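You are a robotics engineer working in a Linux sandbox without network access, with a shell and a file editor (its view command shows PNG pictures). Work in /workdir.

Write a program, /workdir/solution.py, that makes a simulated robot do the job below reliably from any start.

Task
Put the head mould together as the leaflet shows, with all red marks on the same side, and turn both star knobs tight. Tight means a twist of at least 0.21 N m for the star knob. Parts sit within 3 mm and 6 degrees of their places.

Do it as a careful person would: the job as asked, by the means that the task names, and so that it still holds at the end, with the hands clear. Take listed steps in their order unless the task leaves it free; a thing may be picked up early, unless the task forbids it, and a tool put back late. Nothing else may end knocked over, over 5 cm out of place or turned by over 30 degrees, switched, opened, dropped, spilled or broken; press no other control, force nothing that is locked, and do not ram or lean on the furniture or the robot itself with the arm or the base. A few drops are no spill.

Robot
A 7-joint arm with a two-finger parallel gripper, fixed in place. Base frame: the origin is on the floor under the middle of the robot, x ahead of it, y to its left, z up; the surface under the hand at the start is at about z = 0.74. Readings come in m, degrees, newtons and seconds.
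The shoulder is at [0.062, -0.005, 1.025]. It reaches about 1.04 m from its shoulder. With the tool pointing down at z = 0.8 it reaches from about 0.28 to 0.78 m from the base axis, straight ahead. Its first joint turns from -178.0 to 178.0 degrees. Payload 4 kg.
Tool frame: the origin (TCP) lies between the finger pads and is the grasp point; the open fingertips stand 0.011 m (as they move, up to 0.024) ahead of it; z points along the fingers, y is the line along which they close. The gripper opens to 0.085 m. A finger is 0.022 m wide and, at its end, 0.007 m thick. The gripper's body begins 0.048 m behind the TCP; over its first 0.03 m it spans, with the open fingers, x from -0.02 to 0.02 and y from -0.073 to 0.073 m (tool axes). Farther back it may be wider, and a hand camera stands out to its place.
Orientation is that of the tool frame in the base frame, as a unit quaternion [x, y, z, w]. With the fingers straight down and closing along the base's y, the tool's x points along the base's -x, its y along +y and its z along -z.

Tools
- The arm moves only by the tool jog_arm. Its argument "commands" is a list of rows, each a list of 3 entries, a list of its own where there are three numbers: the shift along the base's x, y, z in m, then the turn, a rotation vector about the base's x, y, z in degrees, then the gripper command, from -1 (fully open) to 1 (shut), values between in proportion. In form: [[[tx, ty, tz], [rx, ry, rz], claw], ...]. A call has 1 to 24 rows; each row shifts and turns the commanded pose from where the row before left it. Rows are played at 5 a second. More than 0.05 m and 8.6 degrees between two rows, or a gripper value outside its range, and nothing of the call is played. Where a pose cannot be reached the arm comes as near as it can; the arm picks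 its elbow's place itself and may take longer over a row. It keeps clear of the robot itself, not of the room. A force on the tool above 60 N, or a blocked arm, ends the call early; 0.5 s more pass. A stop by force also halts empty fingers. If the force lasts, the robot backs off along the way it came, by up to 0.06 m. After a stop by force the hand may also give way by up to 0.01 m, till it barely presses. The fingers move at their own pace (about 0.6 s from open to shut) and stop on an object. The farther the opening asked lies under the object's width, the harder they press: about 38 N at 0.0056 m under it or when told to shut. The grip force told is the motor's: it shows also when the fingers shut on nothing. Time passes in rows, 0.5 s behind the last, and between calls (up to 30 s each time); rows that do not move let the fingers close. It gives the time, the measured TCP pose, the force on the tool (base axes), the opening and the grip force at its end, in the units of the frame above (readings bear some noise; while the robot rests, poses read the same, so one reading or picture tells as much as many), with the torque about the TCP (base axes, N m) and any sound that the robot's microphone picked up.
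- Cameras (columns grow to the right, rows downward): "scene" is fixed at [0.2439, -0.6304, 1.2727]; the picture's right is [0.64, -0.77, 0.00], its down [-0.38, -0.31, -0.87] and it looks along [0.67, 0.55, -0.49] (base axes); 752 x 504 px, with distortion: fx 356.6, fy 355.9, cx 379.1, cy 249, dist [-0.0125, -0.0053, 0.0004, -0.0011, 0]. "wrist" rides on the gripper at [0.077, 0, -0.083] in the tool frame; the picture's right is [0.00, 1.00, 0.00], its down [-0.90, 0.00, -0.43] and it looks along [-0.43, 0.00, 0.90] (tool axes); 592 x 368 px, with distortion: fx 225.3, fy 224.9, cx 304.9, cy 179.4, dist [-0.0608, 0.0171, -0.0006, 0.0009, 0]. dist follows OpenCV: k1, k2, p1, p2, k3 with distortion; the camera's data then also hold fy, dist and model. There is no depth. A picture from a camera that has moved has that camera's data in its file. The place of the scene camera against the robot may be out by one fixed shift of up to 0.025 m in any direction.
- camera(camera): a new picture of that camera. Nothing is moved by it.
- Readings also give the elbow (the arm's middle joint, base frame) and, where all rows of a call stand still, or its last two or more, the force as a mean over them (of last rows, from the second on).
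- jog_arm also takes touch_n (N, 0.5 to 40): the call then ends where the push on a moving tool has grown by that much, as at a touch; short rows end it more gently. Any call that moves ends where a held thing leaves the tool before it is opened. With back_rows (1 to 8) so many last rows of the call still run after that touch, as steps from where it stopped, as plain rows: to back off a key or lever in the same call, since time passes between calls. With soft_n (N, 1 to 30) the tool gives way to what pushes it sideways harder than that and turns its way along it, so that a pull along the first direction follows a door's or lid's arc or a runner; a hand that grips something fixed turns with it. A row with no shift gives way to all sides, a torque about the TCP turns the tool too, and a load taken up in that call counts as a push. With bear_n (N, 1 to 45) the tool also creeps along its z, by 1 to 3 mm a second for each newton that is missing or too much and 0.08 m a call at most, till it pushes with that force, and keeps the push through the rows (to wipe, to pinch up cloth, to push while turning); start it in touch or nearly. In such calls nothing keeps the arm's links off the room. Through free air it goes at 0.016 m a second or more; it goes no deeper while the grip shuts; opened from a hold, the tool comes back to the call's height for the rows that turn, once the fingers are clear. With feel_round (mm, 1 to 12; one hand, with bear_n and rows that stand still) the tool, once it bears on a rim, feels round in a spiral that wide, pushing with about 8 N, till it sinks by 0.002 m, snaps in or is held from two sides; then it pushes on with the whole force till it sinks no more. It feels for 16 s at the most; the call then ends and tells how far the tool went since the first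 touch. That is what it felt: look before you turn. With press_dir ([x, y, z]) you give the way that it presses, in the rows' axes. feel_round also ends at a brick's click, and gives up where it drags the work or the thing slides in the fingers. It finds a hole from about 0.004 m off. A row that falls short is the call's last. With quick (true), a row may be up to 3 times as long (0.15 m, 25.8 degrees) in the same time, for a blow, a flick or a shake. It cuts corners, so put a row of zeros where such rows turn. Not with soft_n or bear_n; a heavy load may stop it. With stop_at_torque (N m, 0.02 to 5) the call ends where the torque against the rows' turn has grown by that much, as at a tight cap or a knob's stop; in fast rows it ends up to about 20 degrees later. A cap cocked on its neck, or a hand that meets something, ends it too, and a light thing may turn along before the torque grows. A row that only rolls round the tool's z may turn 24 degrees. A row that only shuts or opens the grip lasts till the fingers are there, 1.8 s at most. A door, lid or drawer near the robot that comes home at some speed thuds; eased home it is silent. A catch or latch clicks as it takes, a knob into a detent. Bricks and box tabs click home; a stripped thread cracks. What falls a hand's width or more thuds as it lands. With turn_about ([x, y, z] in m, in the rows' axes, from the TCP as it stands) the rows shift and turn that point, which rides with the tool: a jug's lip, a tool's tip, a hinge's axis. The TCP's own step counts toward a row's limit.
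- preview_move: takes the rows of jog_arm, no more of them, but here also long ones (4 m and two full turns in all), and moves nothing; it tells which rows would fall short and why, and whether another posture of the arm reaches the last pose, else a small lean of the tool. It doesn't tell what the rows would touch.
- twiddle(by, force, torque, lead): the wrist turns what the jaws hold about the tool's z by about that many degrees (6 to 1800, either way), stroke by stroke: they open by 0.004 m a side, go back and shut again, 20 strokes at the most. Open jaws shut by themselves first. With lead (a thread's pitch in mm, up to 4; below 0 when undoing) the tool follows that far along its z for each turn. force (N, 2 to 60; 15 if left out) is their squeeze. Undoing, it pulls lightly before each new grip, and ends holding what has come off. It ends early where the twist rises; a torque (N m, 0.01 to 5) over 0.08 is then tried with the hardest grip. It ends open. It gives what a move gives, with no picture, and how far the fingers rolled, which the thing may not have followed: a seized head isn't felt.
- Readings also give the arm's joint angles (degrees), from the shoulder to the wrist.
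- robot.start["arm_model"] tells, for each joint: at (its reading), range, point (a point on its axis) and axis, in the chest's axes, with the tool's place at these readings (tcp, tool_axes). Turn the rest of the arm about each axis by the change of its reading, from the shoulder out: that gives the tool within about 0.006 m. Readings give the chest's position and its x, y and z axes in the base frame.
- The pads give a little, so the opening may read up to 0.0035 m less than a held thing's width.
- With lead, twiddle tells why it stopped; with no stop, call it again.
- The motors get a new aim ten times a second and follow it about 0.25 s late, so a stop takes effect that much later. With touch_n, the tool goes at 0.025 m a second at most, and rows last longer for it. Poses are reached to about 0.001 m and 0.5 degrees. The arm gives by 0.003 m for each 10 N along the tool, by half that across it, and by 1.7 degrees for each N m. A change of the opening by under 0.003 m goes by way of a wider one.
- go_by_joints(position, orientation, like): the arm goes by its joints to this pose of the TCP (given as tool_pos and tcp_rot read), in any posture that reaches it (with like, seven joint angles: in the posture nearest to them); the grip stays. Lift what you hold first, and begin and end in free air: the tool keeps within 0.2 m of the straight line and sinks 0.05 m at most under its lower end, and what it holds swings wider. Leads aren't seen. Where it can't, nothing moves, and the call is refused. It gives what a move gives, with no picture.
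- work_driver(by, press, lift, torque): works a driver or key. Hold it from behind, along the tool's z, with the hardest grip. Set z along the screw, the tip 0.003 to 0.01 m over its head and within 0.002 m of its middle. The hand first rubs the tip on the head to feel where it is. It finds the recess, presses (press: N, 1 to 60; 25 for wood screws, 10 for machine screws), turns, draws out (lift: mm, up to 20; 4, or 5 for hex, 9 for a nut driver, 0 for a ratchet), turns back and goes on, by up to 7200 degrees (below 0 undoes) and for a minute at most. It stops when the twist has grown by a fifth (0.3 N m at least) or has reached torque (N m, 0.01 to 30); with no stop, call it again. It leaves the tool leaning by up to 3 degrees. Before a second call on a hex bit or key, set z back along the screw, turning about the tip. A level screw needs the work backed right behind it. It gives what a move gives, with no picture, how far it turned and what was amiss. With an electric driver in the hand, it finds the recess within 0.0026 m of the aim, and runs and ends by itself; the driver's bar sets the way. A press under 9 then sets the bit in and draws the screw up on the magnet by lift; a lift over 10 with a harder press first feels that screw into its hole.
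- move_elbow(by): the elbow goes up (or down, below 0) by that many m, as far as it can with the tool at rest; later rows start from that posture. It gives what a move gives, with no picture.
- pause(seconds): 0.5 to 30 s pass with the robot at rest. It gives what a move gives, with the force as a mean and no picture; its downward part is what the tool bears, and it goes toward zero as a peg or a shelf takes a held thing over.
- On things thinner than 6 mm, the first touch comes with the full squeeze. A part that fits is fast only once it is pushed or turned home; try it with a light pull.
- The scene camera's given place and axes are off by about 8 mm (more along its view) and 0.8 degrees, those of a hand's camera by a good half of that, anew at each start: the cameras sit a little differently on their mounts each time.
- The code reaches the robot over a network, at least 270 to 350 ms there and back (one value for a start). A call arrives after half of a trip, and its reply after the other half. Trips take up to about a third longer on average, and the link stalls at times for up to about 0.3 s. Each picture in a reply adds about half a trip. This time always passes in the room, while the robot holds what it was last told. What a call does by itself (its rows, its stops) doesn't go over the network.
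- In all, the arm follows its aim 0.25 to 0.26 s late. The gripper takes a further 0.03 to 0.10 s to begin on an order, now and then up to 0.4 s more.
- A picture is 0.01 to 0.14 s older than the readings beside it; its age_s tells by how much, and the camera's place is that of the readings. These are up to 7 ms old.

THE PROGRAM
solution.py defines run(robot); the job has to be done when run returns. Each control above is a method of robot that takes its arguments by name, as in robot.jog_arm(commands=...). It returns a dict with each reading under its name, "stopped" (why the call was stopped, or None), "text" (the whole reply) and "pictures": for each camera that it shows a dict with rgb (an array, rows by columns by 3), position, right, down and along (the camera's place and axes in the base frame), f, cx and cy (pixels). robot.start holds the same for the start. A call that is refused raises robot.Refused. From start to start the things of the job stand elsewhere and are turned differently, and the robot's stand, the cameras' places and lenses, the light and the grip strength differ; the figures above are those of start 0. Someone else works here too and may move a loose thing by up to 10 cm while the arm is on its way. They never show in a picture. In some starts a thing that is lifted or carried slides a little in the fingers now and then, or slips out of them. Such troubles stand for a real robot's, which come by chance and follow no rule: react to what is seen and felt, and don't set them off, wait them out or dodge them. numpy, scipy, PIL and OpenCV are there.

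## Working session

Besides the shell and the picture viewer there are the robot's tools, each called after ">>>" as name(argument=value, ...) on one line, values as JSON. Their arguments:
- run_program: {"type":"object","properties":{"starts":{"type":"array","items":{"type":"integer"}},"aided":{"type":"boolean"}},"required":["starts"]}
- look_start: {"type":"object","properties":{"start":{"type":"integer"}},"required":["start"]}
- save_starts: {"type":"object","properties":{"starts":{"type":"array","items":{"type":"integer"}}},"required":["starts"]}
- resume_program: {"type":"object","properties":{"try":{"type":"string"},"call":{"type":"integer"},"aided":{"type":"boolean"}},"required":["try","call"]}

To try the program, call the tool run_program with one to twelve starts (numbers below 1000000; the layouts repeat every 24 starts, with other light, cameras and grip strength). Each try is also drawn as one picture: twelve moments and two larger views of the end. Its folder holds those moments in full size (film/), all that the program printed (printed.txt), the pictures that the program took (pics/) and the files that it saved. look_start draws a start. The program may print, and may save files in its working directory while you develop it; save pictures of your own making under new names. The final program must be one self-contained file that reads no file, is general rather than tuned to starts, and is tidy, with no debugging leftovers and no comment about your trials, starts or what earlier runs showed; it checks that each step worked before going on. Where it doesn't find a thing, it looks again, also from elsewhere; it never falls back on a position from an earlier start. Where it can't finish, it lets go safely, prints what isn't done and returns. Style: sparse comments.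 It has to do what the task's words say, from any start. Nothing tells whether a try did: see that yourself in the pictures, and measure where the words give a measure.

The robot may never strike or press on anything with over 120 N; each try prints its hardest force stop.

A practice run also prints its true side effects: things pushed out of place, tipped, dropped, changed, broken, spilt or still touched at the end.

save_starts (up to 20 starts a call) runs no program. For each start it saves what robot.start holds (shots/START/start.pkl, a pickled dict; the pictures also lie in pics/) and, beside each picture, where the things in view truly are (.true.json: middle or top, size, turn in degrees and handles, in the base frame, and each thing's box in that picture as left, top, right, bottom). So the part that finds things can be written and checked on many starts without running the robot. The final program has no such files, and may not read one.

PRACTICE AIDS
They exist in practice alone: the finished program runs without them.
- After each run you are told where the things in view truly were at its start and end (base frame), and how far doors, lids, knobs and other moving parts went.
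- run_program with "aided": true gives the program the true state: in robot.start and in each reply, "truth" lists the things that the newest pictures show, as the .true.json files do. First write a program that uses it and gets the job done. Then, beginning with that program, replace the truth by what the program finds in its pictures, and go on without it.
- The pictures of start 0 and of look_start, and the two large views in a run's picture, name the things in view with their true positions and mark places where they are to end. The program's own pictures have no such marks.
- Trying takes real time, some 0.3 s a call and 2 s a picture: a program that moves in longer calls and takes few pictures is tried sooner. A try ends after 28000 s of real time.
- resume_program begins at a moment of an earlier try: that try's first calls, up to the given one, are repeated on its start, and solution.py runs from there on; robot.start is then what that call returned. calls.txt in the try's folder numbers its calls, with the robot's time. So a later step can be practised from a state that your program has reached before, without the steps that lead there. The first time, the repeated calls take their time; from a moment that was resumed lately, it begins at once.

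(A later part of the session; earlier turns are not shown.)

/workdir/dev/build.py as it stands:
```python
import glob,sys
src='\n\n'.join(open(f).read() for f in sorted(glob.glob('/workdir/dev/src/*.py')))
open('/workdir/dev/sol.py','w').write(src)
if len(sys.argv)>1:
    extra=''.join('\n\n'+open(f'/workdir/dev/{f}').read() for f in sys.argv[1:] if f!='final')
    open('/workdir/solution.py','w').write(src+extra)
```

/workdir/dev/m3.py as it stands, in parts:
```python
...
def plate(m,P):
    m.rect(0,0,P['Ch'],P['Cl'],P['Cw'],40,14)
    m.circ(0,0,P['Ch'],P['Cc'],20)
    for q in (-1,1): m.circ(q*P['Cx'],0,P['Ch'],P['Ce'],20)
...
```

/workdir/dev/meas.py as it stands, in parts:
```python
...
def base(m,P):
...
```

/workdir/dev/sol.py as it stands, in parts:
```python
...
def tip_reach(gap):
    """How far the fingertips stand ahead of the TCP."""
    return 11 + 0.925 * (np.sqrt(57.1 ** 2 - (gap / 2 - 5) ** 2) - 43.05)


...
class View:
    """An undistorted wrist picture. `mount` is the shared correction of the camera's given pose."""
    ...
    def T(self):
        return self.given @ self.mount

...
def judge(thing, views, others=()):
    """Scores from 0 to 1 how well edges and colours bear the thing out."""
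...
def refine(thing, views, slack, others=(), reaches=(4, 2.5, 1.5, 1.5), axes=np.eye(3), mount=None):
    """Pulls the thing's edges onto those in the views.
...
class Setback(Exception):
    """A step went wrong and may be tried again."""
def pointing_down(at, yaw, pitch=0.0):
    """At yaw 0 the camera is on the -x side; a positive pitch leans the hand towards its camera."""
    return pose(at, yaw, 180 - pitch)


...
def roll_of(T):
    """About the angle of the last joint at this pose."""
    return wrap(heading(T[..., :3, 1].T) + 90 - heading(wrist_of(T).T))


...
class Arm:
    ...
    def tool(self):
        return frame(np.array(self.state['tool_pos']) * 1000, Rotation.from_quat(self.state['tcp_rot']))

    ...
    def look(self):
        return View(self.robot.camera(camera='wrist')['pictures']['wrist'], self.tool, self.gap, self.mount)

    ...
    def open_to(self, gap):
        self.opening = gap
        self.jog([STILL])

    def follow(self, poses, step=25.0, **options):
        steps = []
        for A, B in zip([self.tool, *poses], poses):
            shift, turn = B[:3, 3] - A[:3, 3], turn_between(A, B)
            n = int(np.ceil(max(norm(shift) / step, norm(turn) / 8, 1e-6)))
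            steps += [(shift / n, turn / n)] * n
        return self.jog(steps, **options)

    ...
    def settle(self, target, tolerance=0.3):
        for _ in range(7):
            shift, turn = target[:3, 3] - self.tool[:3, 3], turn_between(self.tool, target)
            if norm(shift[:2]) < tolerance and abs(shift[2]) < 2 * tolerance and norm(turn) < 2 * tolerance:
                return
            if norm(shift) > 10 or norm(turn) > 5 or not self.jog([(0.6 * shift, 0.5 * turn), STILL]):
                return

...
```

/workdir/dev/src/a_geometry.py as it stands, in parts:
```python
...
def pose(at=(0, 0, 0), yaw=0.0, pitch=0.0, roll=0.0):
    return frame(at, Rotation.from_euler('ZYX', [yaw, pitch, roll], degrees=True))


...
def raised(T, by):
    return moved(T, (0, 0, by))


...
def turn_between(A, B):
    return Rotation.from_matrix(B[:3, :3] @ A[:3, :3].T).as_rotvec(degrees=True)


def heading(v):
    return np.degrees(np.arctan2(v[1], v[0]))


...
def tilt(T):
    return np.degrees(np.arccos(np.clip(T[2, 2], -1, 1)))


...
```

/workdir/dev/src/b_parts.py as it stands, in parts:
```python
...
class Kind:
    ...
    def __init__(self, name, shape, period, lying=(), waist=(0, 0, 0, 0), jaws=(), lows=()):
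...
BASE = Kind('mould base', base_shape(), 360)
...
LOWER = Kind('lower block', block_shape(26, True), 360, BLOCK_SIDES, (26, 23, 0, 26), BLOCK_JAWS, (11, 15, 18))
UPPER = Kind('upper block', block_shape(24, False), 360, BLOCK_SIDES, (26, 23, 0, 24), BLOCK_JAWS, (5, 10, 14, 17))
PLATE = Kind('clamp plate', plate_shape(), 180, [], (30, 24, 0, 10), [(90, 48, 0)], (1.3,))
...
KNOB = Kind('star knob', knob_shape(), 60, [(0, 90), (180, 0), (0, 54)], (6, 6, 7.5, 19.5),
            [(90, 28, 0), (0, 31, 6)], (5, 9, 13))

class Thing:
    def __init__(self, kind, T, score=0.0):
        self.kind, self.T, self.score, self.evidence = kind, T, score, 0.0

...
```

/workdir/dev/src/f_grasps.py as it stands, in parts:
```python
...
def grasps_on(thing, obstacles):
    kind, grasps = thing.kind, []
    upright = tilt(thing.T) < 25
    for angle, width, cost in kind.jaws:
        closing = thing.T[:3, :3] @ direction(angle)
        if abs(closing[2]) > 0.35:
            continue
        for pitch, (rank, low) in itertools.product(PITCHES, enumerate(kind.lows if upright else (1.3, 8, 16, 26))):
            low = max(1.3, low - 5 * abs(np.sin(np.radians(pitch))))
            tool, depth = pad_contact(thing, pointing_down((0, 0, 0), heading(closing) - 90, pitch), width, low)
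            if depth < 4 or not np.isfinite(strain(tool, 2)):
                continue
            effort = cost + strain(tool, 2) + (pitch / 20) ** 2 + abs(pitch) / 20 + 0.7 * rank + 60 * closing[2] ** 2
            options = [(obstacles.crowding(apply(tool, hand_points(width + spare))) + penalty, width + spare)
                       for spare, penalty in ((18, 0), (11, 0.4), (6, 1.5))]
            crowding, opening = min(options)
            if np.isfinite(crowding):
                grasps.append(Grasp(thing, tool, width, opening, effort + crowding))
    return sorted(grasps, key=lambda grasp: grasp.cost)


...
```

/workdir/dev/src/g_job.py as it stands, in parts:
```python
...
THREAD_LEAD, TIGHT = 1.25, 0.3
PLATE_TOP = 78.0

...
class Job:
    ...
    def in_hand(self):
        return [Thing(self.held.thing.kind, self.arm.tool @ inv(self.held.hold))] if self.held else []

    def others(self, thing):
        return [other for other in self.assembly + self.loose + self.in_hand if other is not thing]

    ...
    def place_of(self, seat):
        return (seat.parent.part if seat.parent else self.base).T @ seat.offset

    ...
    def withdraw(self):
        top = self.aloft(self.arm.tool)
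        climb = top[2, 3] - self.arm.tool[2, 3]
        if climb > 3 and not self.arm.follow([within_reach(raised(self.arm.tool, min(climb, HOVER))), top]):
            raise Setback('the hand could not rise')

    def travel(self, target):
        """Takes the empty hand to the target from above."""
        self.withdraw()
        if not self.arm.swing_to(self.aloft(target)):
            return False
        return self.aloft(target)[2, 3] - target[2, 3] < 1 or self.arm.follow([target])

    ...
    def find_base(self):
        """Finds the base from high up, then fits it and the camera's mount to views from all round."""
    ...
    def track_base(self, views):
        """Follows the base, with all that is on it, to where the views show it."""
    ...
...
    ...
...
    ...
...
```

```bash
            cover = [Thing(part.kind, shift @ part.T) for part in self.assembly[1:]]
            return refine(guess, views, (5, 5, 0.01, 0.01, 0.01, 5), cover + self.in_hand)

        best = fit(self.base)
        if best.score < 0.42:
            best = max([best, *map(fit, self.search_base(views, self.base.centre, 140))], key=lambda fit: fit.evidence)
        if best.score < 0.42:
            return False
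        shift = best.T @ inv(self.base.T)
        for thing in self.assembly:
            thing.T = shift @ thing.T
        return True

    def survey(self, views=()):
        """Maps the bench and the loose parts on it, from other places each time."""
        views, first = list(views), self.bench is None
        middle = heading(self.base.centre - SHOULDER) + (0, 7, -7)[self.surveys % 3]
        self.surveys += 1
        if self.lost_at is not None:
            views += self.views_around(np.r_[self.lost_at[:2], self.level + 20])
        for radius, pitch, azimuths in ((420, -22, (-42, -14, 14, 42)), (660, -28, (36, 18, 0, -18, -36))):
            for azimuth in middle + np.array(azimuths):
                views += self.view_from(polar(radius, azimuth, self.level + 300), azimuth + 180, pitch)
        if not self.track_base(views) and not self.track_base(self.views_around(self.base.centre, 300)):
            raise Setback('the mould base is not where it was')
        if first:
            self.base = self.calibrate(self.base, views, (2, 1.5, 1.5))
        self.bench, self.level = Bench(views, self.base), self.base.T[2, 3]
        self.loose = [fit for fit in (self.refit(thing, views) for thing in self.loose) if fit]
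        for ways in ([range(1)] if first else []) + [range(6)]:
            wanted = [seat.kind for seat in self.seats if not seat.part]
            for thing in self.loose:
                wanted.remove(thing.kind)
            self.loose += self.bench.find(wanted, self.assembly + self.loose, ways)
        self.bench.map_clutter(self.assembly + self.loose)
        self.stale = False

    def refit(self, thing, views):
        fit = refine(thing, views, FLAT, [self.bench] + self.others(thing))
        return fit if fit.score > least_score(thing.kind) else None

    def notice_changes(self, view):
        for thing in [self.base] + self.loose:
            cover = [self.bench] + self.others(thing)
            in_view = norm(view.eye - thing.centre) < 350 and view.shows(thing.points).mean() > 0.8
            if in_view and len(view.outline(thing, cover)[0]) > 0.7 * len(view.outline(thing)[0]):
                self.stale |= refine(thing, [view], FLAT, cover).score < 0.12

    # -------- picking and placing

    def free_places(self, thing, obstacles):
        """Poses in which the thing could be put down on bare table, and their costs."""
        bench, kind = self.bench, thing.kind
        room = depth_inside(obstacles.grown[0] == 0) - norm(kind.size) / 2
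        sparse = (np.indices(room.shape) % 8 == 0).all(0)
        places = bench.places(sparse & (room > 8), bench.floor)
        costs = (norm(places - thing.centre, axis=1) + norm(places - self.base.centre, axis=1)) / 250
        costs += 3 * ramp(room[bench.cells(places)], 50, 8)
        costs += 30 * ramp(abs(norm((places - SHOULDER)[:, :2], axis=1) - 500), 130, 250)
        chosen = []
        for i in np.argsort(costs):
            if len(chosen) < 6 and all(norm(places[i] - places[j]) > 50 for j in chosen):
                chosen.append(i)
        stands = [(kind.rests[0], 0)]
        if tilt(thing.T) > 120:
            stands = [(rest @ pose(yaw=spin), 0) for rest in kind.rests if 80 < tilt(rest) < 100 for spin in kind.spins]
        options = [(pose(places[i], yaw) @ rest, costs[i] + cost)
                   for i in chosen for yaw in range(0, 360, 20) for rest, cost in stands]
        return [goal for goal, _ in options], np.array([cost for _, cost in options])

    def plan(self, thing, seat):
        """A grasp that goes straight to the seat, or else one that goes by way of the table."""
        obstacles = self.obstacles(without=thing)
        grasps = grasps_on(thing, obstacles)
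        spins = [pose(yaw=spin) for spin in (range(0, 360, 15) if thing.kind is KNOB else thing.kind.spins)]
        goals = [self.place_of(seat) @ spin for spin in spins]
        upright = [grasp for grasp in grasps if tilt(grasp.hold) > 160]
        grasp = best_transfer(upright, goals, 0, obstacles, self.arm.chain, limit=18)
        if grasp:
            return grasp, spins[grasp.goal], None
        goals, costs = self.free_places(thing, obstacles)
        grasp = best_transfer(grasps, goals, costs, obstacles, self.arm.chain) if goals else None
        return grasp and (grasp, None, goals[grasp.goal])

    def pick(self, grasp):
        arm, thing = self.arm, grasp.thing
        self.withdraw()
        arm.open_to(max(grasp.opening, 60))
        if not self.travel(self.aloft(grasp.tool)):
            raise Setback(f'the arm could not get over the {thing.kind.name}')
        arm.jog([STILL])
        self.notice_changes(arm.look())
        if self.stale:
            raise Setback('something on the bench has moved')
        arm.opening = grasp.opening
        clear = max(HOVER, thing.points[:, 2].max() + 30 - grasp.tool[2, 3])
        fit = arm.follow([within_reach(raised(grasp.tool, clear))]) and self.refit(thing, [arm.look()])
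        if not fit:
            self.stale, self.lost_at = True, thing.centre
            self.loose.remove(thing)
            raise Setback(f'the {thing.kind.name} is not where it was')
        thing.T = fit.T
        target = thing.T @ grasp.hold
        arm.follow([raised(target, clear - 8)])
        arm.settle(raised(target, clear - 8), 0.6)
        if not arm.follow([target], 5, touch_n=6) and arm.tool[2, 3] - target[2, 3] > 2:
            self.stale = True
            raise Setback(f'the fingers touched something beside the {thing.kind.name}')
        arm.settle(target, 0.5)
        if grasp.opening > grasp.width + 8:
            arm.open_to(grasp.width + 4)
        arm.open_to(0)
        if not -4.5 < arm.gap - grasp.width < 2.5:
            arm.open_to(grasp.opening)
            self.stale, self.lost_at = True, thing.centre
            raise Setback(f'the fingers did not close on the {thing.kind.name}')
        grasp.hold = inv(self.squared(thing.kind, inv(arm.tool) @ thing.T, grasp.hold[:3, 1]))
        self.loose.remove(thing)
        self.held = grasp

    @staticmethod
    def squared(kind, T, closing):
        """The part's pose in the tool frame once the pads have centred it and lined it up."""
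        jaw = max((direction(angle) for angle, _, _ in kind.jaws), key=lambda jaw: jaw @ closing)
        turn = Rotation.align_vectors([(0, 1, 0)], [T[:3, :3] @ jaw])[0]
        waist = apply(T, kind.waist.mean(0))
        return frame(waist * (1, 0, 1), turn) @ moved(T, -waist)

    def gauge_hold(self, view):
        """Measures how the part sits in the fingers, in which it may have slid."""
        held, tool = self.in_hand[0], self.arm.tool
        slack = (0.25, 0.1, 0.7, 0.05, 0.4, 0.1)
        fits = [refine(Thing(held.kind, raised(held.T, -slide)), [view], slack, reaches=(2.5, 1.5), axes=tool[:3, :3])
                for slide in np.arange(0, 11, 1.5)]
        fits[0].score *= 1.15
        best = max(fits, key=lambda fit: fit.score)
        if best.score > 0.25:
            self.held.hold = inv(best.T) @ tool

    def release(self):
        thing, = self.in_hand
        self.arm.open_to(self.held.width + RELEASE)
        self.held = None
        return thing

    def put_down(self, goal):
        arm = self.arm
        self.carry(raised(goal @ self.held.hold, 20))
        arm.jog([STILL])
        self.gauge_hold(arm.look())
        arm.follow([raised(goal @ self.held.hold, 12)])
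        self.check_grip()
        arm.rise(-18, 2, touch_n=3)
        self.check_grip()
        thing = self.release()
        thing.T = moved(goal, (*(thing.centre - apply(goal, thing.kind.centre))[:2], 0))
        self.loose.append(thing)

    def sight_base(self):
        """Checks where the base is with the part in hand, stepping aside if the part hides it."""
        arm, start = self.arm, self.arm.tool
        side = self.base.T[:3, 1] * np.sign(self.base.T[:3, 1] @ (SHOULDER - self.base.centre))
        for shift in ((0, 0, 0), side * 55, side * 55 + (0, 0, 90), (0, 0, 120))[self.held.thing.kind is PLATE:]:
            arm.follow([within_reach(moved(start, shift))])
            arm.jog([STILL])
            self.check_grip()
            view = arm.look()
            self.gauge_hold(view)
            if self.track_base([view]):
                return
        self.stale = True
        raise Setback('the mould base is not where it was')

    def insert(self, seat, spin):
        arm = self.arm

        def target(lift=0.0):
            return raised(self.place_of(seat) @ spin @ self.held.hold, lift)

        def shortfall():
            self.check_grip()
            return arm.tool[2, 3] - target()[2, 3]

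        hover = seat.travel + 6
        self.carry(target(hover))
        self.sight_base()
        self.carry(target(hover))
        arm.follow([target(hover + 8)], 15)
        for x, y in [(0, 0), (0, 0), *(r * direction(a)[:2] for r in (0.9, 1.8) for a in range(0, 360, 60))]:
            if x == y == 0:
                arm.follow([target(hover)], 4, touch_n=8)
                self.check_grip()
                view = arm.look()
                self.gauge_hold(view)
                if seat.kind is not PLATE:
                    self.track_base([view])
            start = moved(target(hover if x == y == 0 else shortfall() + 3), arm.tool[:3, :3] @ (x, y, 0))
            arm.follow([start], 5)
            arm.settle(start)
            arm.rise(-shortfall() - 4, 3, touch_n=5)
            if shortfall() > 1.5:
                self.gauge_hold(arm.look())
            if shortfall() < 1.5:
                return
            arm.rise(3)
        raise Setback(f'the {seat.kind.name} would not go in')

    def inspect(self, seat, thing):
        """Looks whether the part that was let go sits in its place."""
        arm = self.arm
        arm.follow([within_reach(raised(arm.tool, HOVER))], 15)
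        arm.jog([STILL])
        views = [arm.look()]
        for _ in range(2):
            seat.part = thing
            self.track_base(views)
            place = self.place_of(seat)
            guess = Thing(thing.kind, pose(place[:3, 3], heading(thing.T[:3, 0])))
            fit = refine(guess, views, (1, 1, 1, 1, 1, 3), self.others(thing))
            if fit.score > 0.28 and norm(fit.centre - guess.centre) < 2 and norm(turn_between(fit.T, guess.T)[:2]) < 4:
                seat.part = refine(guess, views, (1, 1, 0.01, 0.01, 0.01, 3), self.others(thing))
                return
            seat.part = None
            views = self.views_around(guess.centre, 200)
        self.stale, self.lost_at = True, guess.centre
        raise Setback(f'the {thing.kind.name} does not sit in its place')

    def let_go(self):
        """Puts a held part down on free table."""
        if self.held:
            obstacles, self.held.cost = self.obstacles(), 0
            goals, costs = self.free_places(self.in_hand[0], obstacles)
            if goals and best_transfer([self.held], goals, costs, obstacles, self.arm.chain):
                self.put_down(goals[self.held.goal])
            else:
                self.arm.rise(self.level - self.arm.tool[2, 3], 4, touch_n=4)
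                self.stale, self.lost_at = True, self.release().centre

    def fit_part(self, seat):
        for _ in range(10):
            try:
                self.let_go()
                if self.stale:
                    self.survey()
                plans = [self.plan(thing, seat) for thing in self.loose if thing.kind is seat.kind]
                if not any(plans):
                    self.stale = True
                    raise Setback(f'no {seat.kind.name} was found that the hand can take')
                grasp, spin, stopover = min(filter(None, plans), key=lambda plan: (plan[1] is None, plan[0].cost))
                self.pick(grasp)
                if stopover is not None:
                    self.put_down(stopover)
                    continue
                self.insert(seat, spin)
                self.inspect(seat, self.release())
                return
            except Setback as setback:
                print(f'Trying again: {setback}.')
        raise Setback(f'the {seat.kind.name} could not be fitted')

    def assemble(self):
        self.survey(self.find_base())
        for seat in self.seats:
            self.fit_part(seat)


def run(robot):
    job = Job(robot)
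    try:
        job.assemble()
    except Setback as setback:
        print(f'Stopped: {setback}.')
    job.let_go()
    job.withdraw()
E
cat > /tmp/t3.py <<'E'
from tv import *
class R: start=pickle.load(open('/workdir/shots/0/start.pkl','rb'))
for s in map(int,sys.argv[1:]):
    m,T=pickle.load(open(f'/tmp/cal{s}.pkl','rb')); V,mount=load(f'012_start{s}',m); tr=truth(V)
    j=Job(R); j.base=Thing(BASE,T); j.bench=B=Bench(V,j.base); t0=time.time()
    j.loose=B.find([x.kind for x in j.seats],[j.base],range(1)); B.map_clutter([j.base]+j.loose); print('==',s,len(j.loose),round(time.time()-t0,1))
    cv2.imwrite(f'/tmp/ob{s}.png',np.uint8(np.sqrt(j.obstacles().grown[0]/280)*255))
    for seat in j.seats:
        t0=time.time(); plans=[j.plan(t,seat) for t in j.loose if t.kind is seat.kind]
        g,spin,stop=min(filter(None, plans), key=lambda plan: (plan[1] is None, plan[0].cost))
        goal=j.place_of(seat)@spin if stop is None else stop; ob=j.obstacles(g.thing)
        print(f"{seat.kind.name[:5]} {g.thing.centre.round()} lean {180-tilt(g.tool):.0f} roll {roll_of(g.tool):.0f}->{roll_of(goal@g.hold):.0f} open {g.opening-g.width:.0f} hold {g.hold[:3,3].round()} cost {g.cost:.1f} crowd {ob.crowding(apply(goal@g.hold,hand_points(g.width+RELEASE))):.1f}",'' if stop is None else f'VIA {stop[:3,3].round()}',f'{time.time()-t0:.1f}s')
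        j.loose.remove(g.thing); seat.part=Thing(seat.kind,j.place_of(seat))
E
./py /tmp/t3.py 3 19
```

```text
== 3 10 20.3
core  [619. -21. 756.] lean 0 roll -43->-69 open 18 hold [ 0. -0. 41.] cost 0.0 crowd 0.0  2.5s
core  [ 664. -403.  757.] lean 8 roll 4->109 open 18 hold [-2.  1. 42.] cost 1.5 crowd 0.6  0.9s
lower [579. 299. 760.] lean 0 roll 43->-69 open 18 hold [ 0.  0. 32.] cost 0.0 crowd 0.0  0.6s
lower [565. 216. 760.] lean 0 roll 65->-76 open 18 hold [-0.  0. 32.] cost 0.0 crowd 0.0  0.3s
upper [505.  82. 752.] lean 8 roll 13->-64 open 11 hold [-1. -0. 27.] cost 1.0 crowd 0.0  0.7s
upper [565. 401. 752.] lean 0 roll -18->104 open 18 hold [-0.  0. 35.] cost 1.4 crowd 0.0  0.4s
clamp [689. -68. 745.] lean 0 roll 84->108 open 18 hold [ 0. -0. 22.] cost 0.0 crowd 0.0  0.2s
sprue [ 756. -376.  763.] lean 16 roll -2->-23 open 18 hold [-4.  2. 60.] cost 3.1 crowd 0.0 VIA [ 667. -114.  740.] 0.5s
star  [ 556. -309.  754.] lean 0 roll 38->-49 open 18 hold [ 0.  0. 28.] cost 0.0 crowd 0.0  1.5s
star  [ 353. -174.  750.] lean 0 roll 14->-81 open 18 hold [ 0. -0. 28.] cost 0.0 crowd 0.0  0.8s
== 19 10 12.6
core  [ 545. -206.  756.] lean 0 roll -22->78 open 18 hold [ 0. -0. 41.] cost 0.0 crowd 0.0  3.6s
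core  [ 432. -154.  757.] lean 0 roll -98->84 open 18 hold [-0. -0. 41.] cost 0.0 crowd 0.0  1.4s
lower [661. 254. 760.] lean 0 roll 73->78 open 18 hold [-0.  0. 32.] cost 0.1 crowd 0.0  0.5s
lower [664. 338. 761.] lean 8 roll 54->89 open 18 hold [ 2. -0. 33.] cost 1.0 crowd 0.0  0.3s
upper [399.  82. 752.] lean 0 roll 30->-102 open 18 hold [ 0. -0. 26.] cost 0.0 crowd 0.0  0.7s
upper [512. 112. 752.] lean 0 roll -62->84 open 18 hold [-0. -0. 26.] cost 0.0 crowd 0.0  0.4s
clamp [756.  58. 745.] lean 0 roll -96->81 open 18 hold [ 0. -0. 22.] cost 1.4 crowd 0.0  0.1s
sprue [ 806. -208.  763.] lean 16 roll -34->-39 open 18 hold [-3.  3. 60.] cost 3.0 crowd 0.0 VIA [ 508. -103.  740.] 0.4s
star  [448.  -9. 750.] lean 0 roll -22->-61 open 18 hold [ 0. -0. 28.] cost 0.0 crowd 0.0  1.1s
star  [ 826. -382.  750.] lean 32 roll -25->-67 open 18 hold [-4.  6. 28.] cost 5.5 crowd 0.0 VIA [ 508. -103.  740.] 0.4s
```

```bash
cd /workdir/dev; python3 - <<'E'
s=open('src/f_grasps.py').read().replace("            low = max(1.3, low - 5 * abs(np.sin(np.radians(pitch))))\n","")
open('src/f_grasps.py','w').write(s)
s=open('src/b_parts.py').read().replace("(35,)","(37.5,)").replace("(5, 10, 14, 17)","(3, 9, 14, 17)").replace("(5, 9, 13)","(4, 9, 13)")
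open('src/b_parts.py','w').write(s)
s=open('src/g_job.py').read()
a=s.index("    def assemble(self)")
s=s[:a]+'''    # -------- the knobs

    def knob_grip(self, knob):
        """The upright grip in the knob's flutes that leaves the wrist most room to turn."""
        grips = [raised(pointing_down(knob.T[:3, 3], heading(knob.T[:3, 0]) + spin), 5 + tip_reach(KNOB_WIDTH))
                 for spin in KNOB.spins]
        return min(grips, key=lambda grip: abs(roll_of(grip) + 60))

    def gauge_knob(self, seat):
        """Looks at the knob from over it and tells how far it is above the plate."""
        arm, knob = self.arm, seat.part
        above = raised(self.knob_grip(knob), 35)
        if norm(turn_between(arm.tool, above)) > 90 or norm((above - arm.tool)[:3, 3]) > 170:
            self.travel(above)
        else:
            arm.follow([raised(arm.tool, above[2, 3] - arm.tool[2, 3]), above])
        arm.open_to(60)
        views = [arm.look()]
        self.track_base(views)
        stud = self.place_of(seat)
        guesses = [Thing(KNOB, raised(stud, -down) @ pose(yaw=yaw)) for down in range(8) for yaw in range(0, 60, 10)]
        guesses.sort(key=lambda guess: -judge(guess, views).score)
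        fit = max((refine(guess, views, (0.05, 0.05, 2, 0.01, 0.01, 10), reaches=(2.5, 1.5, 1.5))
                   for guess in guesses[:5]), key=lambda fit: fit.score)
        if fit.score < 0.28:
            raise Setback('a star knob is not on its stud')
        knob.T = fit.T
        return knob.T[2, 3] - self.level - PLATE_TOP

    def turn_knob(self, seat, by):
        """Screws the knob down; True if it came up to the torque."""
        arm, grip = self.arm, self.knob_grip(seat.part)
        arm.opening = KNOB_WIDTH + 14
        if not (arm.follow([raised(grip, 30)]) and arm.follow([grip], 5, touch_n=8)):
            raise Setback('the fingers did not get round a star knob')
        arm.settle(grip, 0.4)
        arm.state = arm.robot.twiddle(by=float(by), force=15, torque=TIGHT, lead=THREAD_LEAD)
        return 'torque' in (arm.state['stopped'] or '')

    def run_down(self, seat):
        """Stops just short of the plate, which one knob alone would lever up."""
        for _ in range(6):
            gap = self.gauge_knob(seat)
            if gap < 1.0 or self.turn_knob(seat, min(gap - 0.6, 4) / THREAD_LEAD * 360):
                return
        raise Setback('a star knob does not run down its stud')

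    def tighten(self, seats):
        for seat in seats * 12:
            gap = self.gauge_knob(seat)
            self.tight = self.tight + [seat] if self.turn_knob(seat, 60) and gap < 1.5 else []
            if len(self.tight) > len(seats):
                return
        raise Setback('the star knobs did not come tight')

    def assemble(self):
        self.survey(self.find_base())
        for seat in self.seats:
            self.fit_part(seat)
            if seat.kind is KNOB:
                self.run_down(seat)
        self.tighten(self.seats[-2:])


def run(robot):
    job = Job(robot)
    try:
        job.assemble()
    except Setback as setback:
        print(f'Stopped: {setback}.')
    job.let_go()
    job.withdraw()
'''
s=s.replace("PLATE_TOP = 78.0","PLATE_TOP, KNOB_WIDTH = 78.0, 28.0")
open('src/g_job.py','w').write(s)
E
cat > dbg.py <<'E'
import pickle, time, traceback
np.set_printoptions(precision=1, suppress=True, linewidth=200)
_F = None; _LOG = []; _J = []; _T0 = time.time(); _TAG = []
def _p(*a):
    global _F
    if _F is None: _F = open('dbg.txt', 'w')
    print(f"{_J[0].arm.state['t'] if _J else 0:6.1f} {time.time()-_T0:5.0f} #{len(_LOG)-1}", *a, file=_F, flush=True)
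def _d(t): return t and f"{t.kind.name[:5]} {t.T[:3,3]} y{heading(t.T[:3,0]):.1f} t{tilt(t.T):.1f} s{t.score:.2f}"
def _wrap(cls, name, after=None, before=None):
    f = getattr(cls, name)
    def g(self, *a, **k):
        b = before(self, *a, **k) if before else None
        _TAG.append(name)
        try: r = f(self, *a, **k)
        finally: _TAG.pop()
        if after: after(self, r, b, *a, **k)
        return r
    setattr(cls, name, g)
def _state(j):
    e = lambda t: t and (t.kind.name, t.T.copy())
    return dict(mount=j.arm.mount.copy(), base=e(j.base), loose=[e(t) for t in j.loose], seats=[e(s.part) for s in j.seats], held=[e(t) for t in j.in_hand], tags=list(_TAG))
def _look(self):
    r = self.robot.camera(camera='wrist'); p = r['pictures']['wrist']
    _LOG.append((_state(_J[0]), {k: v for k, v in self.state.items() if k not in ('pictures', 'truth')}, p, r.get('truth')))
    return View(p, self.tool, self.gap, self.mount)
Arm.look = _look
def _init(self, *a): Exception.__init__(self, *a); _p('SETBACK', *a)
Setback.__init__ = _init
def _stop(self, r, b, *a, **k):
    s = self.state
    if not r: _p('  stop', _TAG[-1:], (s['stopped'] or 'reach/none')[:60], self.tool[:3, 3], s['contact_force'], 'gap', round(self.gap, 1), s['joint angles'] if not s['stopped'] else '')
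_wrap(Arm, 'jog', _stop); _wrap(Arm, 'swing_to', _stop)
_wrap(Arm, 'settle', lambda s, r, b, T, *a: (norm((T - s.tool)[:2, 3]) > 0.6 or norm(turn_between(s.tool, T)) > 1.2) and _p('  settle', (T - s.tool)[:3, 3], turn_between(s.tool, T)))
_wrap(Job, '__init__', lambda s, r, b, *a: _J.append(s))
_wrap(Job, 'survey', lambda s, r, b, *a: _p('survey', _d(s.base), 'mount', s.arm.mount[:3, 3], *['\n        ' + _d(t) for t in s.loose]))
_wrap(Job, 'track_base', lambda s, r, b, v: (not r or norm((s.base.T - b)[:3, 3]) > 0.5 or abs(turn_between(b, s.base.T)[2]) > 0.4) and _p('  base', r, (s.base.T - b)[:2, 3], round(turn_between(b, s.base.T)[2], 2), round(judge(Thing(BASE, s.base.T), v, s.others(s.base)).score, 2)), lambda s, v: s.base.T.copy())
_wrap(Job, 'pick', lambda s, r, b, g: _p('  picked gap', round(s.arm.gap, 1), 'hold', g.hold[:3, 3], 'moved', (g.thing.T - b)[:3, 3], s.arm.state['joint angles']),
      lambda s, g: (_p('PICK', _d(g.thing), f'lean {180-tilt(g.tool):.0f} roll {roll_of(g.tool):.0f} open {g.opening-g.width} cost {g.cost:.1f}'), g.thing.T.copy())[1])
_wrap(Job, 'gauge_hold', lambda s, r, b, v: _p('  hold', (inv(s.held.hold) - inv(b))[:3, 3], turn_between(inv(b), inv(s.held.hold)), round(judge(s.in_hand[0], [v]).score, 2)), lambda s, v: s.held.hold.copy())
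_wrap(Job, 'insert', lambda s, r, b, seat, *a: _p('  in', (inv(s.place_of(seat)) @ s.in_hand[0].T)[:3, 3], s.arm.state['joint angles']))
_wrap(Job, 'inspect', lambda s, r, b, seat, t: _p('  SEATED', _d(seat.part), (inv(s.place_of(seat)) @ seat.part.T)[:3, 3]))
_wrap(Job, 'put_down', lambda s, r, b, g: _p('  put down', _d(s.loose[-1])))
_wrap(Job, 'gauge_knob', lambda s, r, b, seat: _p('  knob', seat.offset[0, 3], 'gap', round(r, 2), _d(seat.part)))
_wrap(Job, 'turn_knob', lambda s, r, b, seat, by, *a: _p('  turned', round(by), a, r, {k: v for k, v in s.arm.state.items() if k in ('stopped', 'fingers rolled', 'strokes', 'torque', 'sound')}, [l for l in s.arm.state['text'].split('\n') if 'sound' in l or 'twist' in l]))
_run = run
def run(robot):
    try: _run(robot)
    except Exception: _p(traceback.format_exc()); print('CRASH')
    finally: _p('END'); pickle.dump(_LOG, open('log.pkl', 'wb'))
E
cat > noknob.py <<'E'
Job.run_down = Job.tighten = lambda *a: None
E
python3 build.py dbg.py; df -h /workdir | tail -1
```

```text
/dev/vda        252G  1.8G   80G   3% /
```

>>> run_program(starts=[3,5,19,10], aided=true)

```text
start 3: the program ran to its end; ended at 1200 s after 529 calls; force stops 0; side effects: none; picture: runs/013_start3/film.png
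truly, at the start (base frame, m): mould base middle [0.523, -0.066, 0.785], turned 100.0 degrees; core pin middle [0.619, -0.021, 0.756], turned 14.0 degrees; lower mould block middle [0.58, 0.299, 0.76], turned -108.0 degrees; upper mould block middle [0.565, 0.4, 0.752], turned 20.0 degrees; core pin middle [0.665, -0.403, 0.756], turned 100.0 degrees; lower mould block middle [0.566, 0.216, 0.76], turned -92.0 degrees; upper mould block middle [0.505, 0.082, 0.752], turned -155.0 degrees; clamp plate middle [0.69, -0.068, 0.745], turned -102.0 degrees; sprue bush middle [0.756, -0.376, 0.763], turned -105.0 degrees; star knob middle [0.557, -0.309, 0.754], turned -54.0 degrees; star knob middle [0.354, -0.174, 0.75], turned -77.0 degrees; pin tray middle [0.612, -0.298, 0.748], turned -90.0 degrees
truly, at the end (base frame, m): mould base middle [0.523, -0.066, 0.785], turned 100.0 degrees; lower mould block middle [0.528, -0.099, 0.774], turned 100.0 degrees; upper mould block middle [0.518, -0.034, 0.796], turned 100.0 degrees; lower mould block middle [0.518, -0.034, 0.774], turned 100.0 degrees; upper mould block middle [0.529, -0.098, 0.796], turned 99.0 degrees; clamp plate middle [0.523, -0.067, 0.813], turned -80.0 degrees; sprue bush middle [0.522, -0.067, 0.805], turned -155.0 degrees; star knob middle [0.511, 0.006, 0.828], turned -133.0 degrees; star knob middle [0.535, -0.138, 0.828], turned 174.0 degrees; block tray middle [0.611, 0.252, 0.748], turned -99.0 degrees; drilled block middle [0.75, -0.21, 0.75], turned -90.0 degrees; pin tray middle [0.612, -0.297, 0.748], turned -89.0 degrees; leaflet middle [0.899, -0.044, 0.873], turned -95.0 degrees

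start 5: the program ran to its end; ended at 1779 s after 990 calls; force stops 0; side effects: none; picture: runs/013_start5/film.png
truly, at the start (base frame, m): mould base middle [0.513, 0.01, 0.785], turned -103.0 degrees; core pin middle [0.814, -0.27, 0.756], turned 50.0 degrees; lower mould block middle [0.451, 0.292, 0.76], turned -98.0 degrees; upper mould block middle [0.537, 0.235, 0.756], turned -29.0 degrees; core pin middle [0.691, -0.335, 0.76], turned 149.0 degrees; lower mould block middle [0.451, 0.208, 0.76], turned -82.0 degrees; upper mould block middle [0.702, 0.202, 0.752], turned 108.0 degrees; clamp plate middle [0.699, 0.025, 0.745], turned -110.0 degrees; sprue bush middle [0.626, -0.129, 0.763], turned 69.0 degrees; star knob middle [0.759, -0.107, 0.75], turned 1.0 degrees; star knob middle [0.466, -0.146, 0.75], turned 42.0 degrees; block tray middle [0.491, 0.25, 0.748], turned -90.0 degrees
truly, at the end (base frame, m): mould base middle [0.512, 0.01, 0.785], turned -102.0 degrees; lower mould block middle [0.52, 0.043, 0.774], turned -102.0 degrees; upper mould block middle [0.52, 0.042, 0.796], turned -102.0 degrees; lower mould block middle [0.506, -0.022, 0.774], turned -103.0 degrees; upper mould block middle [0.506, -0.023, 0.796], turned -102.0 degrees; clamp plate middle [0.513, 0.011, 0.82], turned -102.0 degrees; sprue bush middle [0.513, 0.01, 0.812], turned -68.0 degrees; star knob middle [0.624, -0.02, 0.75], turned 0.0 degrees; star knob middle [0.528, 0.081, 0.827], turned -159.0 degrees; drilled block middle [0.75, -0.16, 0.75], turned -90.0 degrees; leaflet middle [0.919, 0.0, 0.873], turned -90.0 degrees; pin tray middle [0.622, -0.277, 0.748], turned -90.0 degrees; block tray middle [0.491, 0.25, 0.748],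 turned -90.0 degrees
Trying again: the star knob would not go in.
Trying again: the star knob is not where it was.
Trying again: the star knob is not where it was.
Trying again: the star knob is not where it was.
Trying again: the star knob is not where it was.
Trying again: the star knob is not where it was.
Trying again: the star knob is not where it was.
Trying again: the star knob would not go in.
Trying again: the star knob is not where it was.
Trying again: the star knob is not where it was.
Stopped: the star knob could not be fitted.

start 19: the program ran to its end; ended at 1181 s after 503 calls; force stops 0; side effects: none; picture: runs/013_start19/film.png
truly, at the start (base frame, m): mould base middle [0.636, 0.009, 0.785], turned -98.0 degrees; core pin middle [0.545, -0.206, 0.756], turned 52.0 degrees; lower mould block middle [0.665, 0.338, 0.76], turned -100.0 degrees; upper mould block middle [0.399, 0.082, 0.752], turned 44.0 degrees; core pin middle [0.432, -0.153, 0.756], turned 145.0 degrees; lower mould block middle [0.662, 0.254, 0.76], turned -84.0 degrees; upper mould block middle [0.512, 0.112, 0.752], turned 132.0 degrees; clamp plate middle [0.756, 0.058, 0.745], turned -91.0 degrees; sprue bush middle [0.805, -0.208, 0.763], turned -90.0 degrees; star knob middle [0.826, -0.382, 0.75], turned -105.0 degrees; star knob middle [0.448, -0.009, 0.75], turned 157.0 degrees; block tray middle [0.703, 0.295, 0.748], turned -92.0 degrees
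truly, at the end (base frame, m): mould base middle [0.636, 0.009, 0.785], turned -98.0 degrees; lower mould block middle [0.631, -0.023, 0.774], turned -98.0 degrees; upper mould block middle [0.64, 0.042, 0.796], turned -98.0 degrees; lower mould block middle [0.64, 0.042, 0.774], turned -98.0 degrees; upper mould block middle [0.632, -0.023, 0.796], turned -98.0 degrees; clamp plate middle [0.635, 0.01, 0.813], turned 82.0 degrees; sprue bush middle [0.635, 0.01, 0.806], turned 37.0 degrees; star knob middle [0.626, -0.063, 0.828], turned 59.0 degrees; star knob middle [0.646, 0.082, 0.828], turned 86.0 degrees; block tray middle [0.703, 0.295, 0.748], turned -92.0 degrees; leaflet middle [0.953, -0.013, 0.873], turned -93.0 degrees; drilled block middle [0.8, -0.16, 0.75], turned -90.0 degrees; pin tray middle [0.66, -0.25, 0.748], turned -90.0 degrees
Stopped: a star knob is not on its stud.

start 10: the program ran to its end; ended at 1086 s after 532 calls; force stops 0; side effects: none; picture: runs/013_start10/film.png
truly, at the start (base frame, m): mould base middle [0.507, 0.059, 0.785], turned 16.0 degrees; core pin middle [0.732, -0.059, 0.756], turned 66.0 degrees; lower mould block middle [0.58, 0.297, 0.76], turned -98.0 degrees; upper mould block middle [0.756, 0.302, 0.752], turned 178.0 degrees; core pin middle [0.542, -0.077, 0.756], turned -60.0 degrees; lower mould block middle [0.58, 0.213, 0.76], turned -82.0 degrees; upper mould block middle [0.407, 0.172, 0.752], turned 96.0 degrees; clamp plate middle [0.672, 0.024, 0.745], turned -85.0 degrees; sprue bush middle [0.734, 0.008, 0.763], turned 8.0 degrees; star knob middle [0.688, -0.123, 0.75], turned 5.0 degrees; star knob middle [0.78, -0.304, 0.75], turned 143.0 degrees; block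 tray middle [0.62, 0.255, 0.748], turned -90.0 degrees
truly, at the end (base frame, m): mould base middle [0.507, 0.059, 0.785], turned 16.0 degrees; lower mould block middle [0.538, 0.068, 0.774], turned 17.0 degrees; upper mould block middle [0.538, 0.068, 0.796], turned 16.0 degrees; lower mould block middle [0.475, 0.05, 0.774], turned 17.0 degrees; upper mould block middle [0.475, 0.05, 0.796], turned 16.0 degrees; clamp plate middle [0.507, 0.059, 0.813], turned 16.0 degrees; sprue bush middle [0.507, 0.06, 0.805], turned 146.0 degrees; star knob middle [0.437, 0.038, 0.828], turned 149.0 degrees; star knob middle [0.577, 0.08, 0.832], turned 109.0 degrees; block tray middle [0.62, 0.255, 0.748], turned -90.0 degrees; leaflet middle [0.903, 0.035, 0.873], turned -89.0 degrees; drilled block middle [0.75, -0.16, 0.75], turned -90.0 degrees; pin tray middle [0.61, -0.25, 0.748], turned -90.0 degrees
Trying again: the sprue bush is not where it was.
Trying again: the sprue bush is not where it was.
Stopped: a star knob is not on its stud.
```

```bash
cd /workdir/runs; cut -c1-230 013_start3/dbg.txt | grep -v "^        " | grep -v "  stop\|picked" | awk 'NR<48 || /knob|turned|star/' | cut -c1-200
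```

```text
  81.7   108 #13 survey mould [523.1 -66.2 739.8] y99.6 t0.0 s0.73 mount [-4.2  1.4 -5.8] 
  81.7   112 #13 PICK core  [618.8 -21.2 739.7] y0.2 t0.0 s0.63 lean 0 roll -28 open 18 cost 0.0
 126.6   141 #16   hold [-0.1  0.  -0.4] [ 0.  -0.1  0. ] 0.33
 126.6   141 #16   base True [-0.1  0.7] -0.03 0.76
 131.4   148 #17   hold [0. 0. 0.] [0. 0. 0.] 0.2
 135.4   151 #17   in [0.3 0.2 0.2] [-3.8, 41.4, 12.8, 99.4, -13.4, 40.7, -57.2]
 139.2   155 #18   SEATED core  [528.3 -98.  749.8] y-50.8 t0.0 s0.70 [0.4 0.3 0. ]
 139.2   157 #18 PICK core  [ 664.1 -402.8  739.6] y0.1 t0.0 s0.39 lean 8 roll 4 open 18 cost 1.5
 170.2   185 #21   hold [0. 0. 0.] [0. 0. 0.] 0.02
 170.2   186 #21   base True [ 0.5 -0.5] 0.06 0.74
 174.8   191 #22   hold [0. 0. 0.] [0. 0. 0.] 0.02
 181.4   198 #22   in [-0.3  0.3 -0.1] [-30.5, 45.9, -32.9, 99.7, 22.4, 43.7, 88.6]
 185.2   203 #23   SEATED core  [517.8 -33.6 749.8] y129.6 t0.0 s0.60 [0.2 0.2 0. ]
 185.2   203 #23 PICK lower [579.3 298.9 743.8] y-107.4 t0.0 s0.67 lean 0 roll 43 open 18 cost 0.0
 221.6   246 #26   hold [-0.   0.1 -0.2] [ 0.  -0.2  0. ] 0.71
 221.6   246 #26   base True [-0.5  0.4] -0.02 0.67
 227.2   256 #27   hold [ 0.1  0.1 -0.2] [ 0. -0.  0.] 0.68
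 232.3   264 #27   in [ 0.  -0.   0.8] [9.6, 44.5, 34.2, 100.4, -33.9, 45.4, -39.1]
 236.2   271 #28   SEATED lower [528.  -97.9 757.8] y99.7 t0.0 s0.72 [0.2 0.3 0. ]
 236.2   271 #28 PICK lower [565.4 216.1 743.8] y-91.7 t0.0 s0.63 lean 0 roll 65 open 18 cost 0.0
 278.1   321 #31   hold [-0.1  0.1 -0.3] [ 0.  -0.2  0. ] 0.71
 278.1   321 #31   base True [ 0.2 -0.5] 0.02 0.73
 283.5   331 #32   hold [-0.1  0.1 -0.1] [ 0.  0. -0.] 0.7
 289.8   342 #32   in [ 0.  -0.2  0.6] [20.9, 44.4, 39.1, 103.9, -37.9, 45.6, -42.6]
 293.6   350 #33   SEATED lower [517.6 -33.2 757.8] y99.8 t0.0 s0.75 [ 0.1 -0.2  0. ]
 293.6   350 #33 PICK upper [504.7  81.8 739.8] y-155.3 t0.0 s0.60 lean 8 roll 13 open 11 cost 1.0
 322.4   381 #36   hold [-0.1  0.  -0.5] [0.  0.3 0. ] 0.63
 327.7   389 #37   hold [-0.1  0.  -0.3] [-0.   0.1  0. ] 0.53
 332.9   397 #37   in [-0.2 -0.8  1. ] [-4.4, 42.4, 20.3, 94.9, -27.0, 52.1, -42.4]
 336.6   402 #38   SEATED upper [528.5 -97.5 783.8] y99.3 t0.0 s0.69 [ 0.5 -0.4 -0. ]
 336.6   403 #38 PICK upper [565.1 400.2 739.9] y20.2 t0.0 s0.66 lean 0 roll -18 open 18 cost 1.4
 360.6   423 #40   settle [-0.4 -0.6  0.5] [-0.   0.  -0.2]
 373.1   439 #41   hold [ 0.1  0.1 -0.3] [0.  0.1 0. ] 0.49
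 373.1   439 #41   base True [ 0.4 -0.4] 0.1 0.66
 378.6   447 #42   hold [0.1 0.  0.5] [ 0.  -0.4  0. ] 0.49
 378.6   447 #42   base True [ 0.6 -0.3] -0.01 0.72
 391.6   462 #42   in [-1.  -0.1  0.1] [-19.2, 38.8, -22.4, 101.0, 19.6, 44.1, 86.8]
 395.4   467 #43   SEATED upper [518.8 -33.5 783.8] y99.7 t0.0 s0.73 [-0.  -0.5  0. ]
 395.4   467 #43 PICK clamp [689.2 -67.6 739.7] y77.7 t0.0 s0.82 lean 0 roll -96 open 18 cost 0.0
 433.6   506 #46   hold [-0.4  0.2 -0.2] [0. 0. 0.] 0.87
 438.6   514 #47   hold [ 0.3  0.  -0. ] [0. 0. 0.] 0.9
 444.9   523 #47   in [0.  0.  0.6] [-11.2, 36.4, -4.1, 99.1, 2.8, 44.9, -74.6]
 448.8   528 #48   SEATED clamp [523.1 -65.8 807.8] y99.5 t0.0 s0.88 [-0.  -0.1  0. ]
 448.8   529 #48 PICK sprue [ 755.8 -376.1  739.5] y-0.5 t0.0 s0.54 lean 16 roll -2 open 18 cost 3.1
 480.0   558 #51   hold [-0.   0.  -0.1] [0. 0. 0.] 0.47
 484.7   566 #52   hold [0.  0.  0.3] [ 0.  -0.1  0. ] 0.52
 499.4   586 #52   in [-0.2  0.8 -0.4] [20.2, 35.6, 26.0, 103.9, 1.3, 40.5, -80.5]
 503.1   594 #53 PICK star  [ 353.1 -173.9  739.7] y42.5 t0.0 s0.37 lean 0 roll 73 open 18 cost 0.0
 566.0   677 #58   SEATED star  [ 534.7 -138.1  824.8] y-35.7 t0.0 s0.42 [0.2 0.3 0. ]
 570.6   682 #59   knob -73.0 gap 7.66 star  [ 534.9 -137.8  825.4] y143.9 t0.0 s0.42
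 644.1   861 #59   turned 1152 () False {'stopped': None, 'torque': [0.0, 0.01, 0.0], 'fingers rolled': 840.0, 'strokes': 6} []
 653.7   871 #60   knob -73.0 gap 4.55 star  [ 534.9 -137.9  822.3] y144.2 t0.0 s0.42
 728.7  1086 #60   turned 1137 () False {'stopped': None, 'torque': [0.0, -0.01, 0.02], 'fingers rolled': 850.0, 'strokes': 6} []
 738.4  1096 #61   knob -73.0 gap 1.83 star  [ 535.  -137.9  819.6] y135.7 t0.0 s0.42
 776.0  1188 #61   turned 354 () False {'stopped': None, 'torque': [0.01, 0.04, 0.0], 'fingers rolled': 354.0, 'strokes': 4} []
 778.8  1192 #62   knob -73.0 gap 0.63 star  [ 534.8 -137.9  818.4] y141.6 t0.0 s0.42
 778.8  1193 #62 PICK star  [ 556.4 -309.   743.9] y5.4 t0.0 s0.39 lean 0 roll 37 open 18 cost 0.0
 835.1  1253 #67   SEATED star  [510.2   5.8 824.7] y-35.2 t0.0 s0.41 [0.4 0.1 0. ]
 838.2  1256 #68   knob 73.0 gap 7.79 star  [510.6   5.5 825.5] y144.8 t0.0 s0.41
 909.2  1458 #68   turned 1152 () False {'stopped': None, 'torque': [0.0, -0.02, 0.01], 'fingers rolled': 900.0, 'strokes': 6} []
 921.3  1469 #69   knob 73.0 gap 4.74 star  [510.5   5.5 822.5] y145.0 t0.0 s0.41
 989.5  1656 #69   turned 1152 () False {'stopped': None, 'torque': [-0.02, 0.01, -0.02], 'fingers rolled': 900.0, 'strokes': 6} []
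1001.5  1669 #70   knob 73.0 gap 1.71 star  [510.4   5.7 819.5] y145.1 t0.0 s0.41
1034.9  1751 #70   turned 320 () False {'stopped': None, 'torque': [0.02, 0.02, 0.0], 'fingers rolled': 320.0, 'strokes': 3} []
1045.6  1762 #71   knob 73.0 gap 0.53 star  [510.6   5.4 818.3] y126.1 t0.0 s0.41
1050.1  1766 #72   knob -73.0 gap 0.14 star  [ 534.9 -138.1  817.9] y142.2 t0.0 s0.42
1067.6  1799 #72   turned 60 () False {'stopped': None, 'torque': [-0.02, 0.01, 0.01], 'fingers rolled': 60.0, 'strokes': 1} []
1075.9  1806 #73   knob 73.0 gap 0.46 star  [510.5   5.5 818.2] y125.2 t0.0 s0.41
1086.7  1830 #73   turned 60 () False {'stopped': None, 'torque': [0.0, 0.0, 0.01], 'fingers rolled': 60.0, 'strokes': 1} []
1090.4  1835 #74   knob -73.0 gap 0.0 star  [ 535.  -138.   817.8] y142.5 t0.0 s0.42
1109.7  1867 #74   turned 60 () False {'stopped': None, 'torque': [0.0, 0.03, -0.02], 'fingers rolled': 60.0, 'strokes': 1} []
1118.0  1874 #75   knob 73.0 gap 0.36 star  [510.6   5.7 818.1] y125.3 t0.0 s0.41
1142.4  1906 #75   turned 60 () True {'stopped': 'the twist at the wrist rose to the torque asked for', 'torque': [0.0, -0.03, 0.0], 'fingers rolled': 11.0, 'strokes': 2} ['stopped: the twist at the w
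1146.2  1911 #76   knob -73.0 gap -0.2 star  [ 535.  -137.9  817.6] y142.3 t0.0 s0.42
1169.1  1945 #76   turned 60 () True {'stopped': 'the twist at the wrist rose to the torque asked for', 'torque': [0.0, -0.03, 0.03], 'fingers rolled': 17.0, 'strokes': 2} ['stopped: the twist at the 
1173.3  1951 #77   knob 73.0 gap 0.36 star  [510.7   5.6 818.1] y108.4 t0.0 s0.41
1198.2  1981 #77   turned 60 () True {'stopped': 'the twist at the wrist rose to the torque asked for', 'torque': [0.02, -0.03, -0.01], 'fingers rolled': 0.0, 'strokes': 2} ['stopped: the twist at the
```

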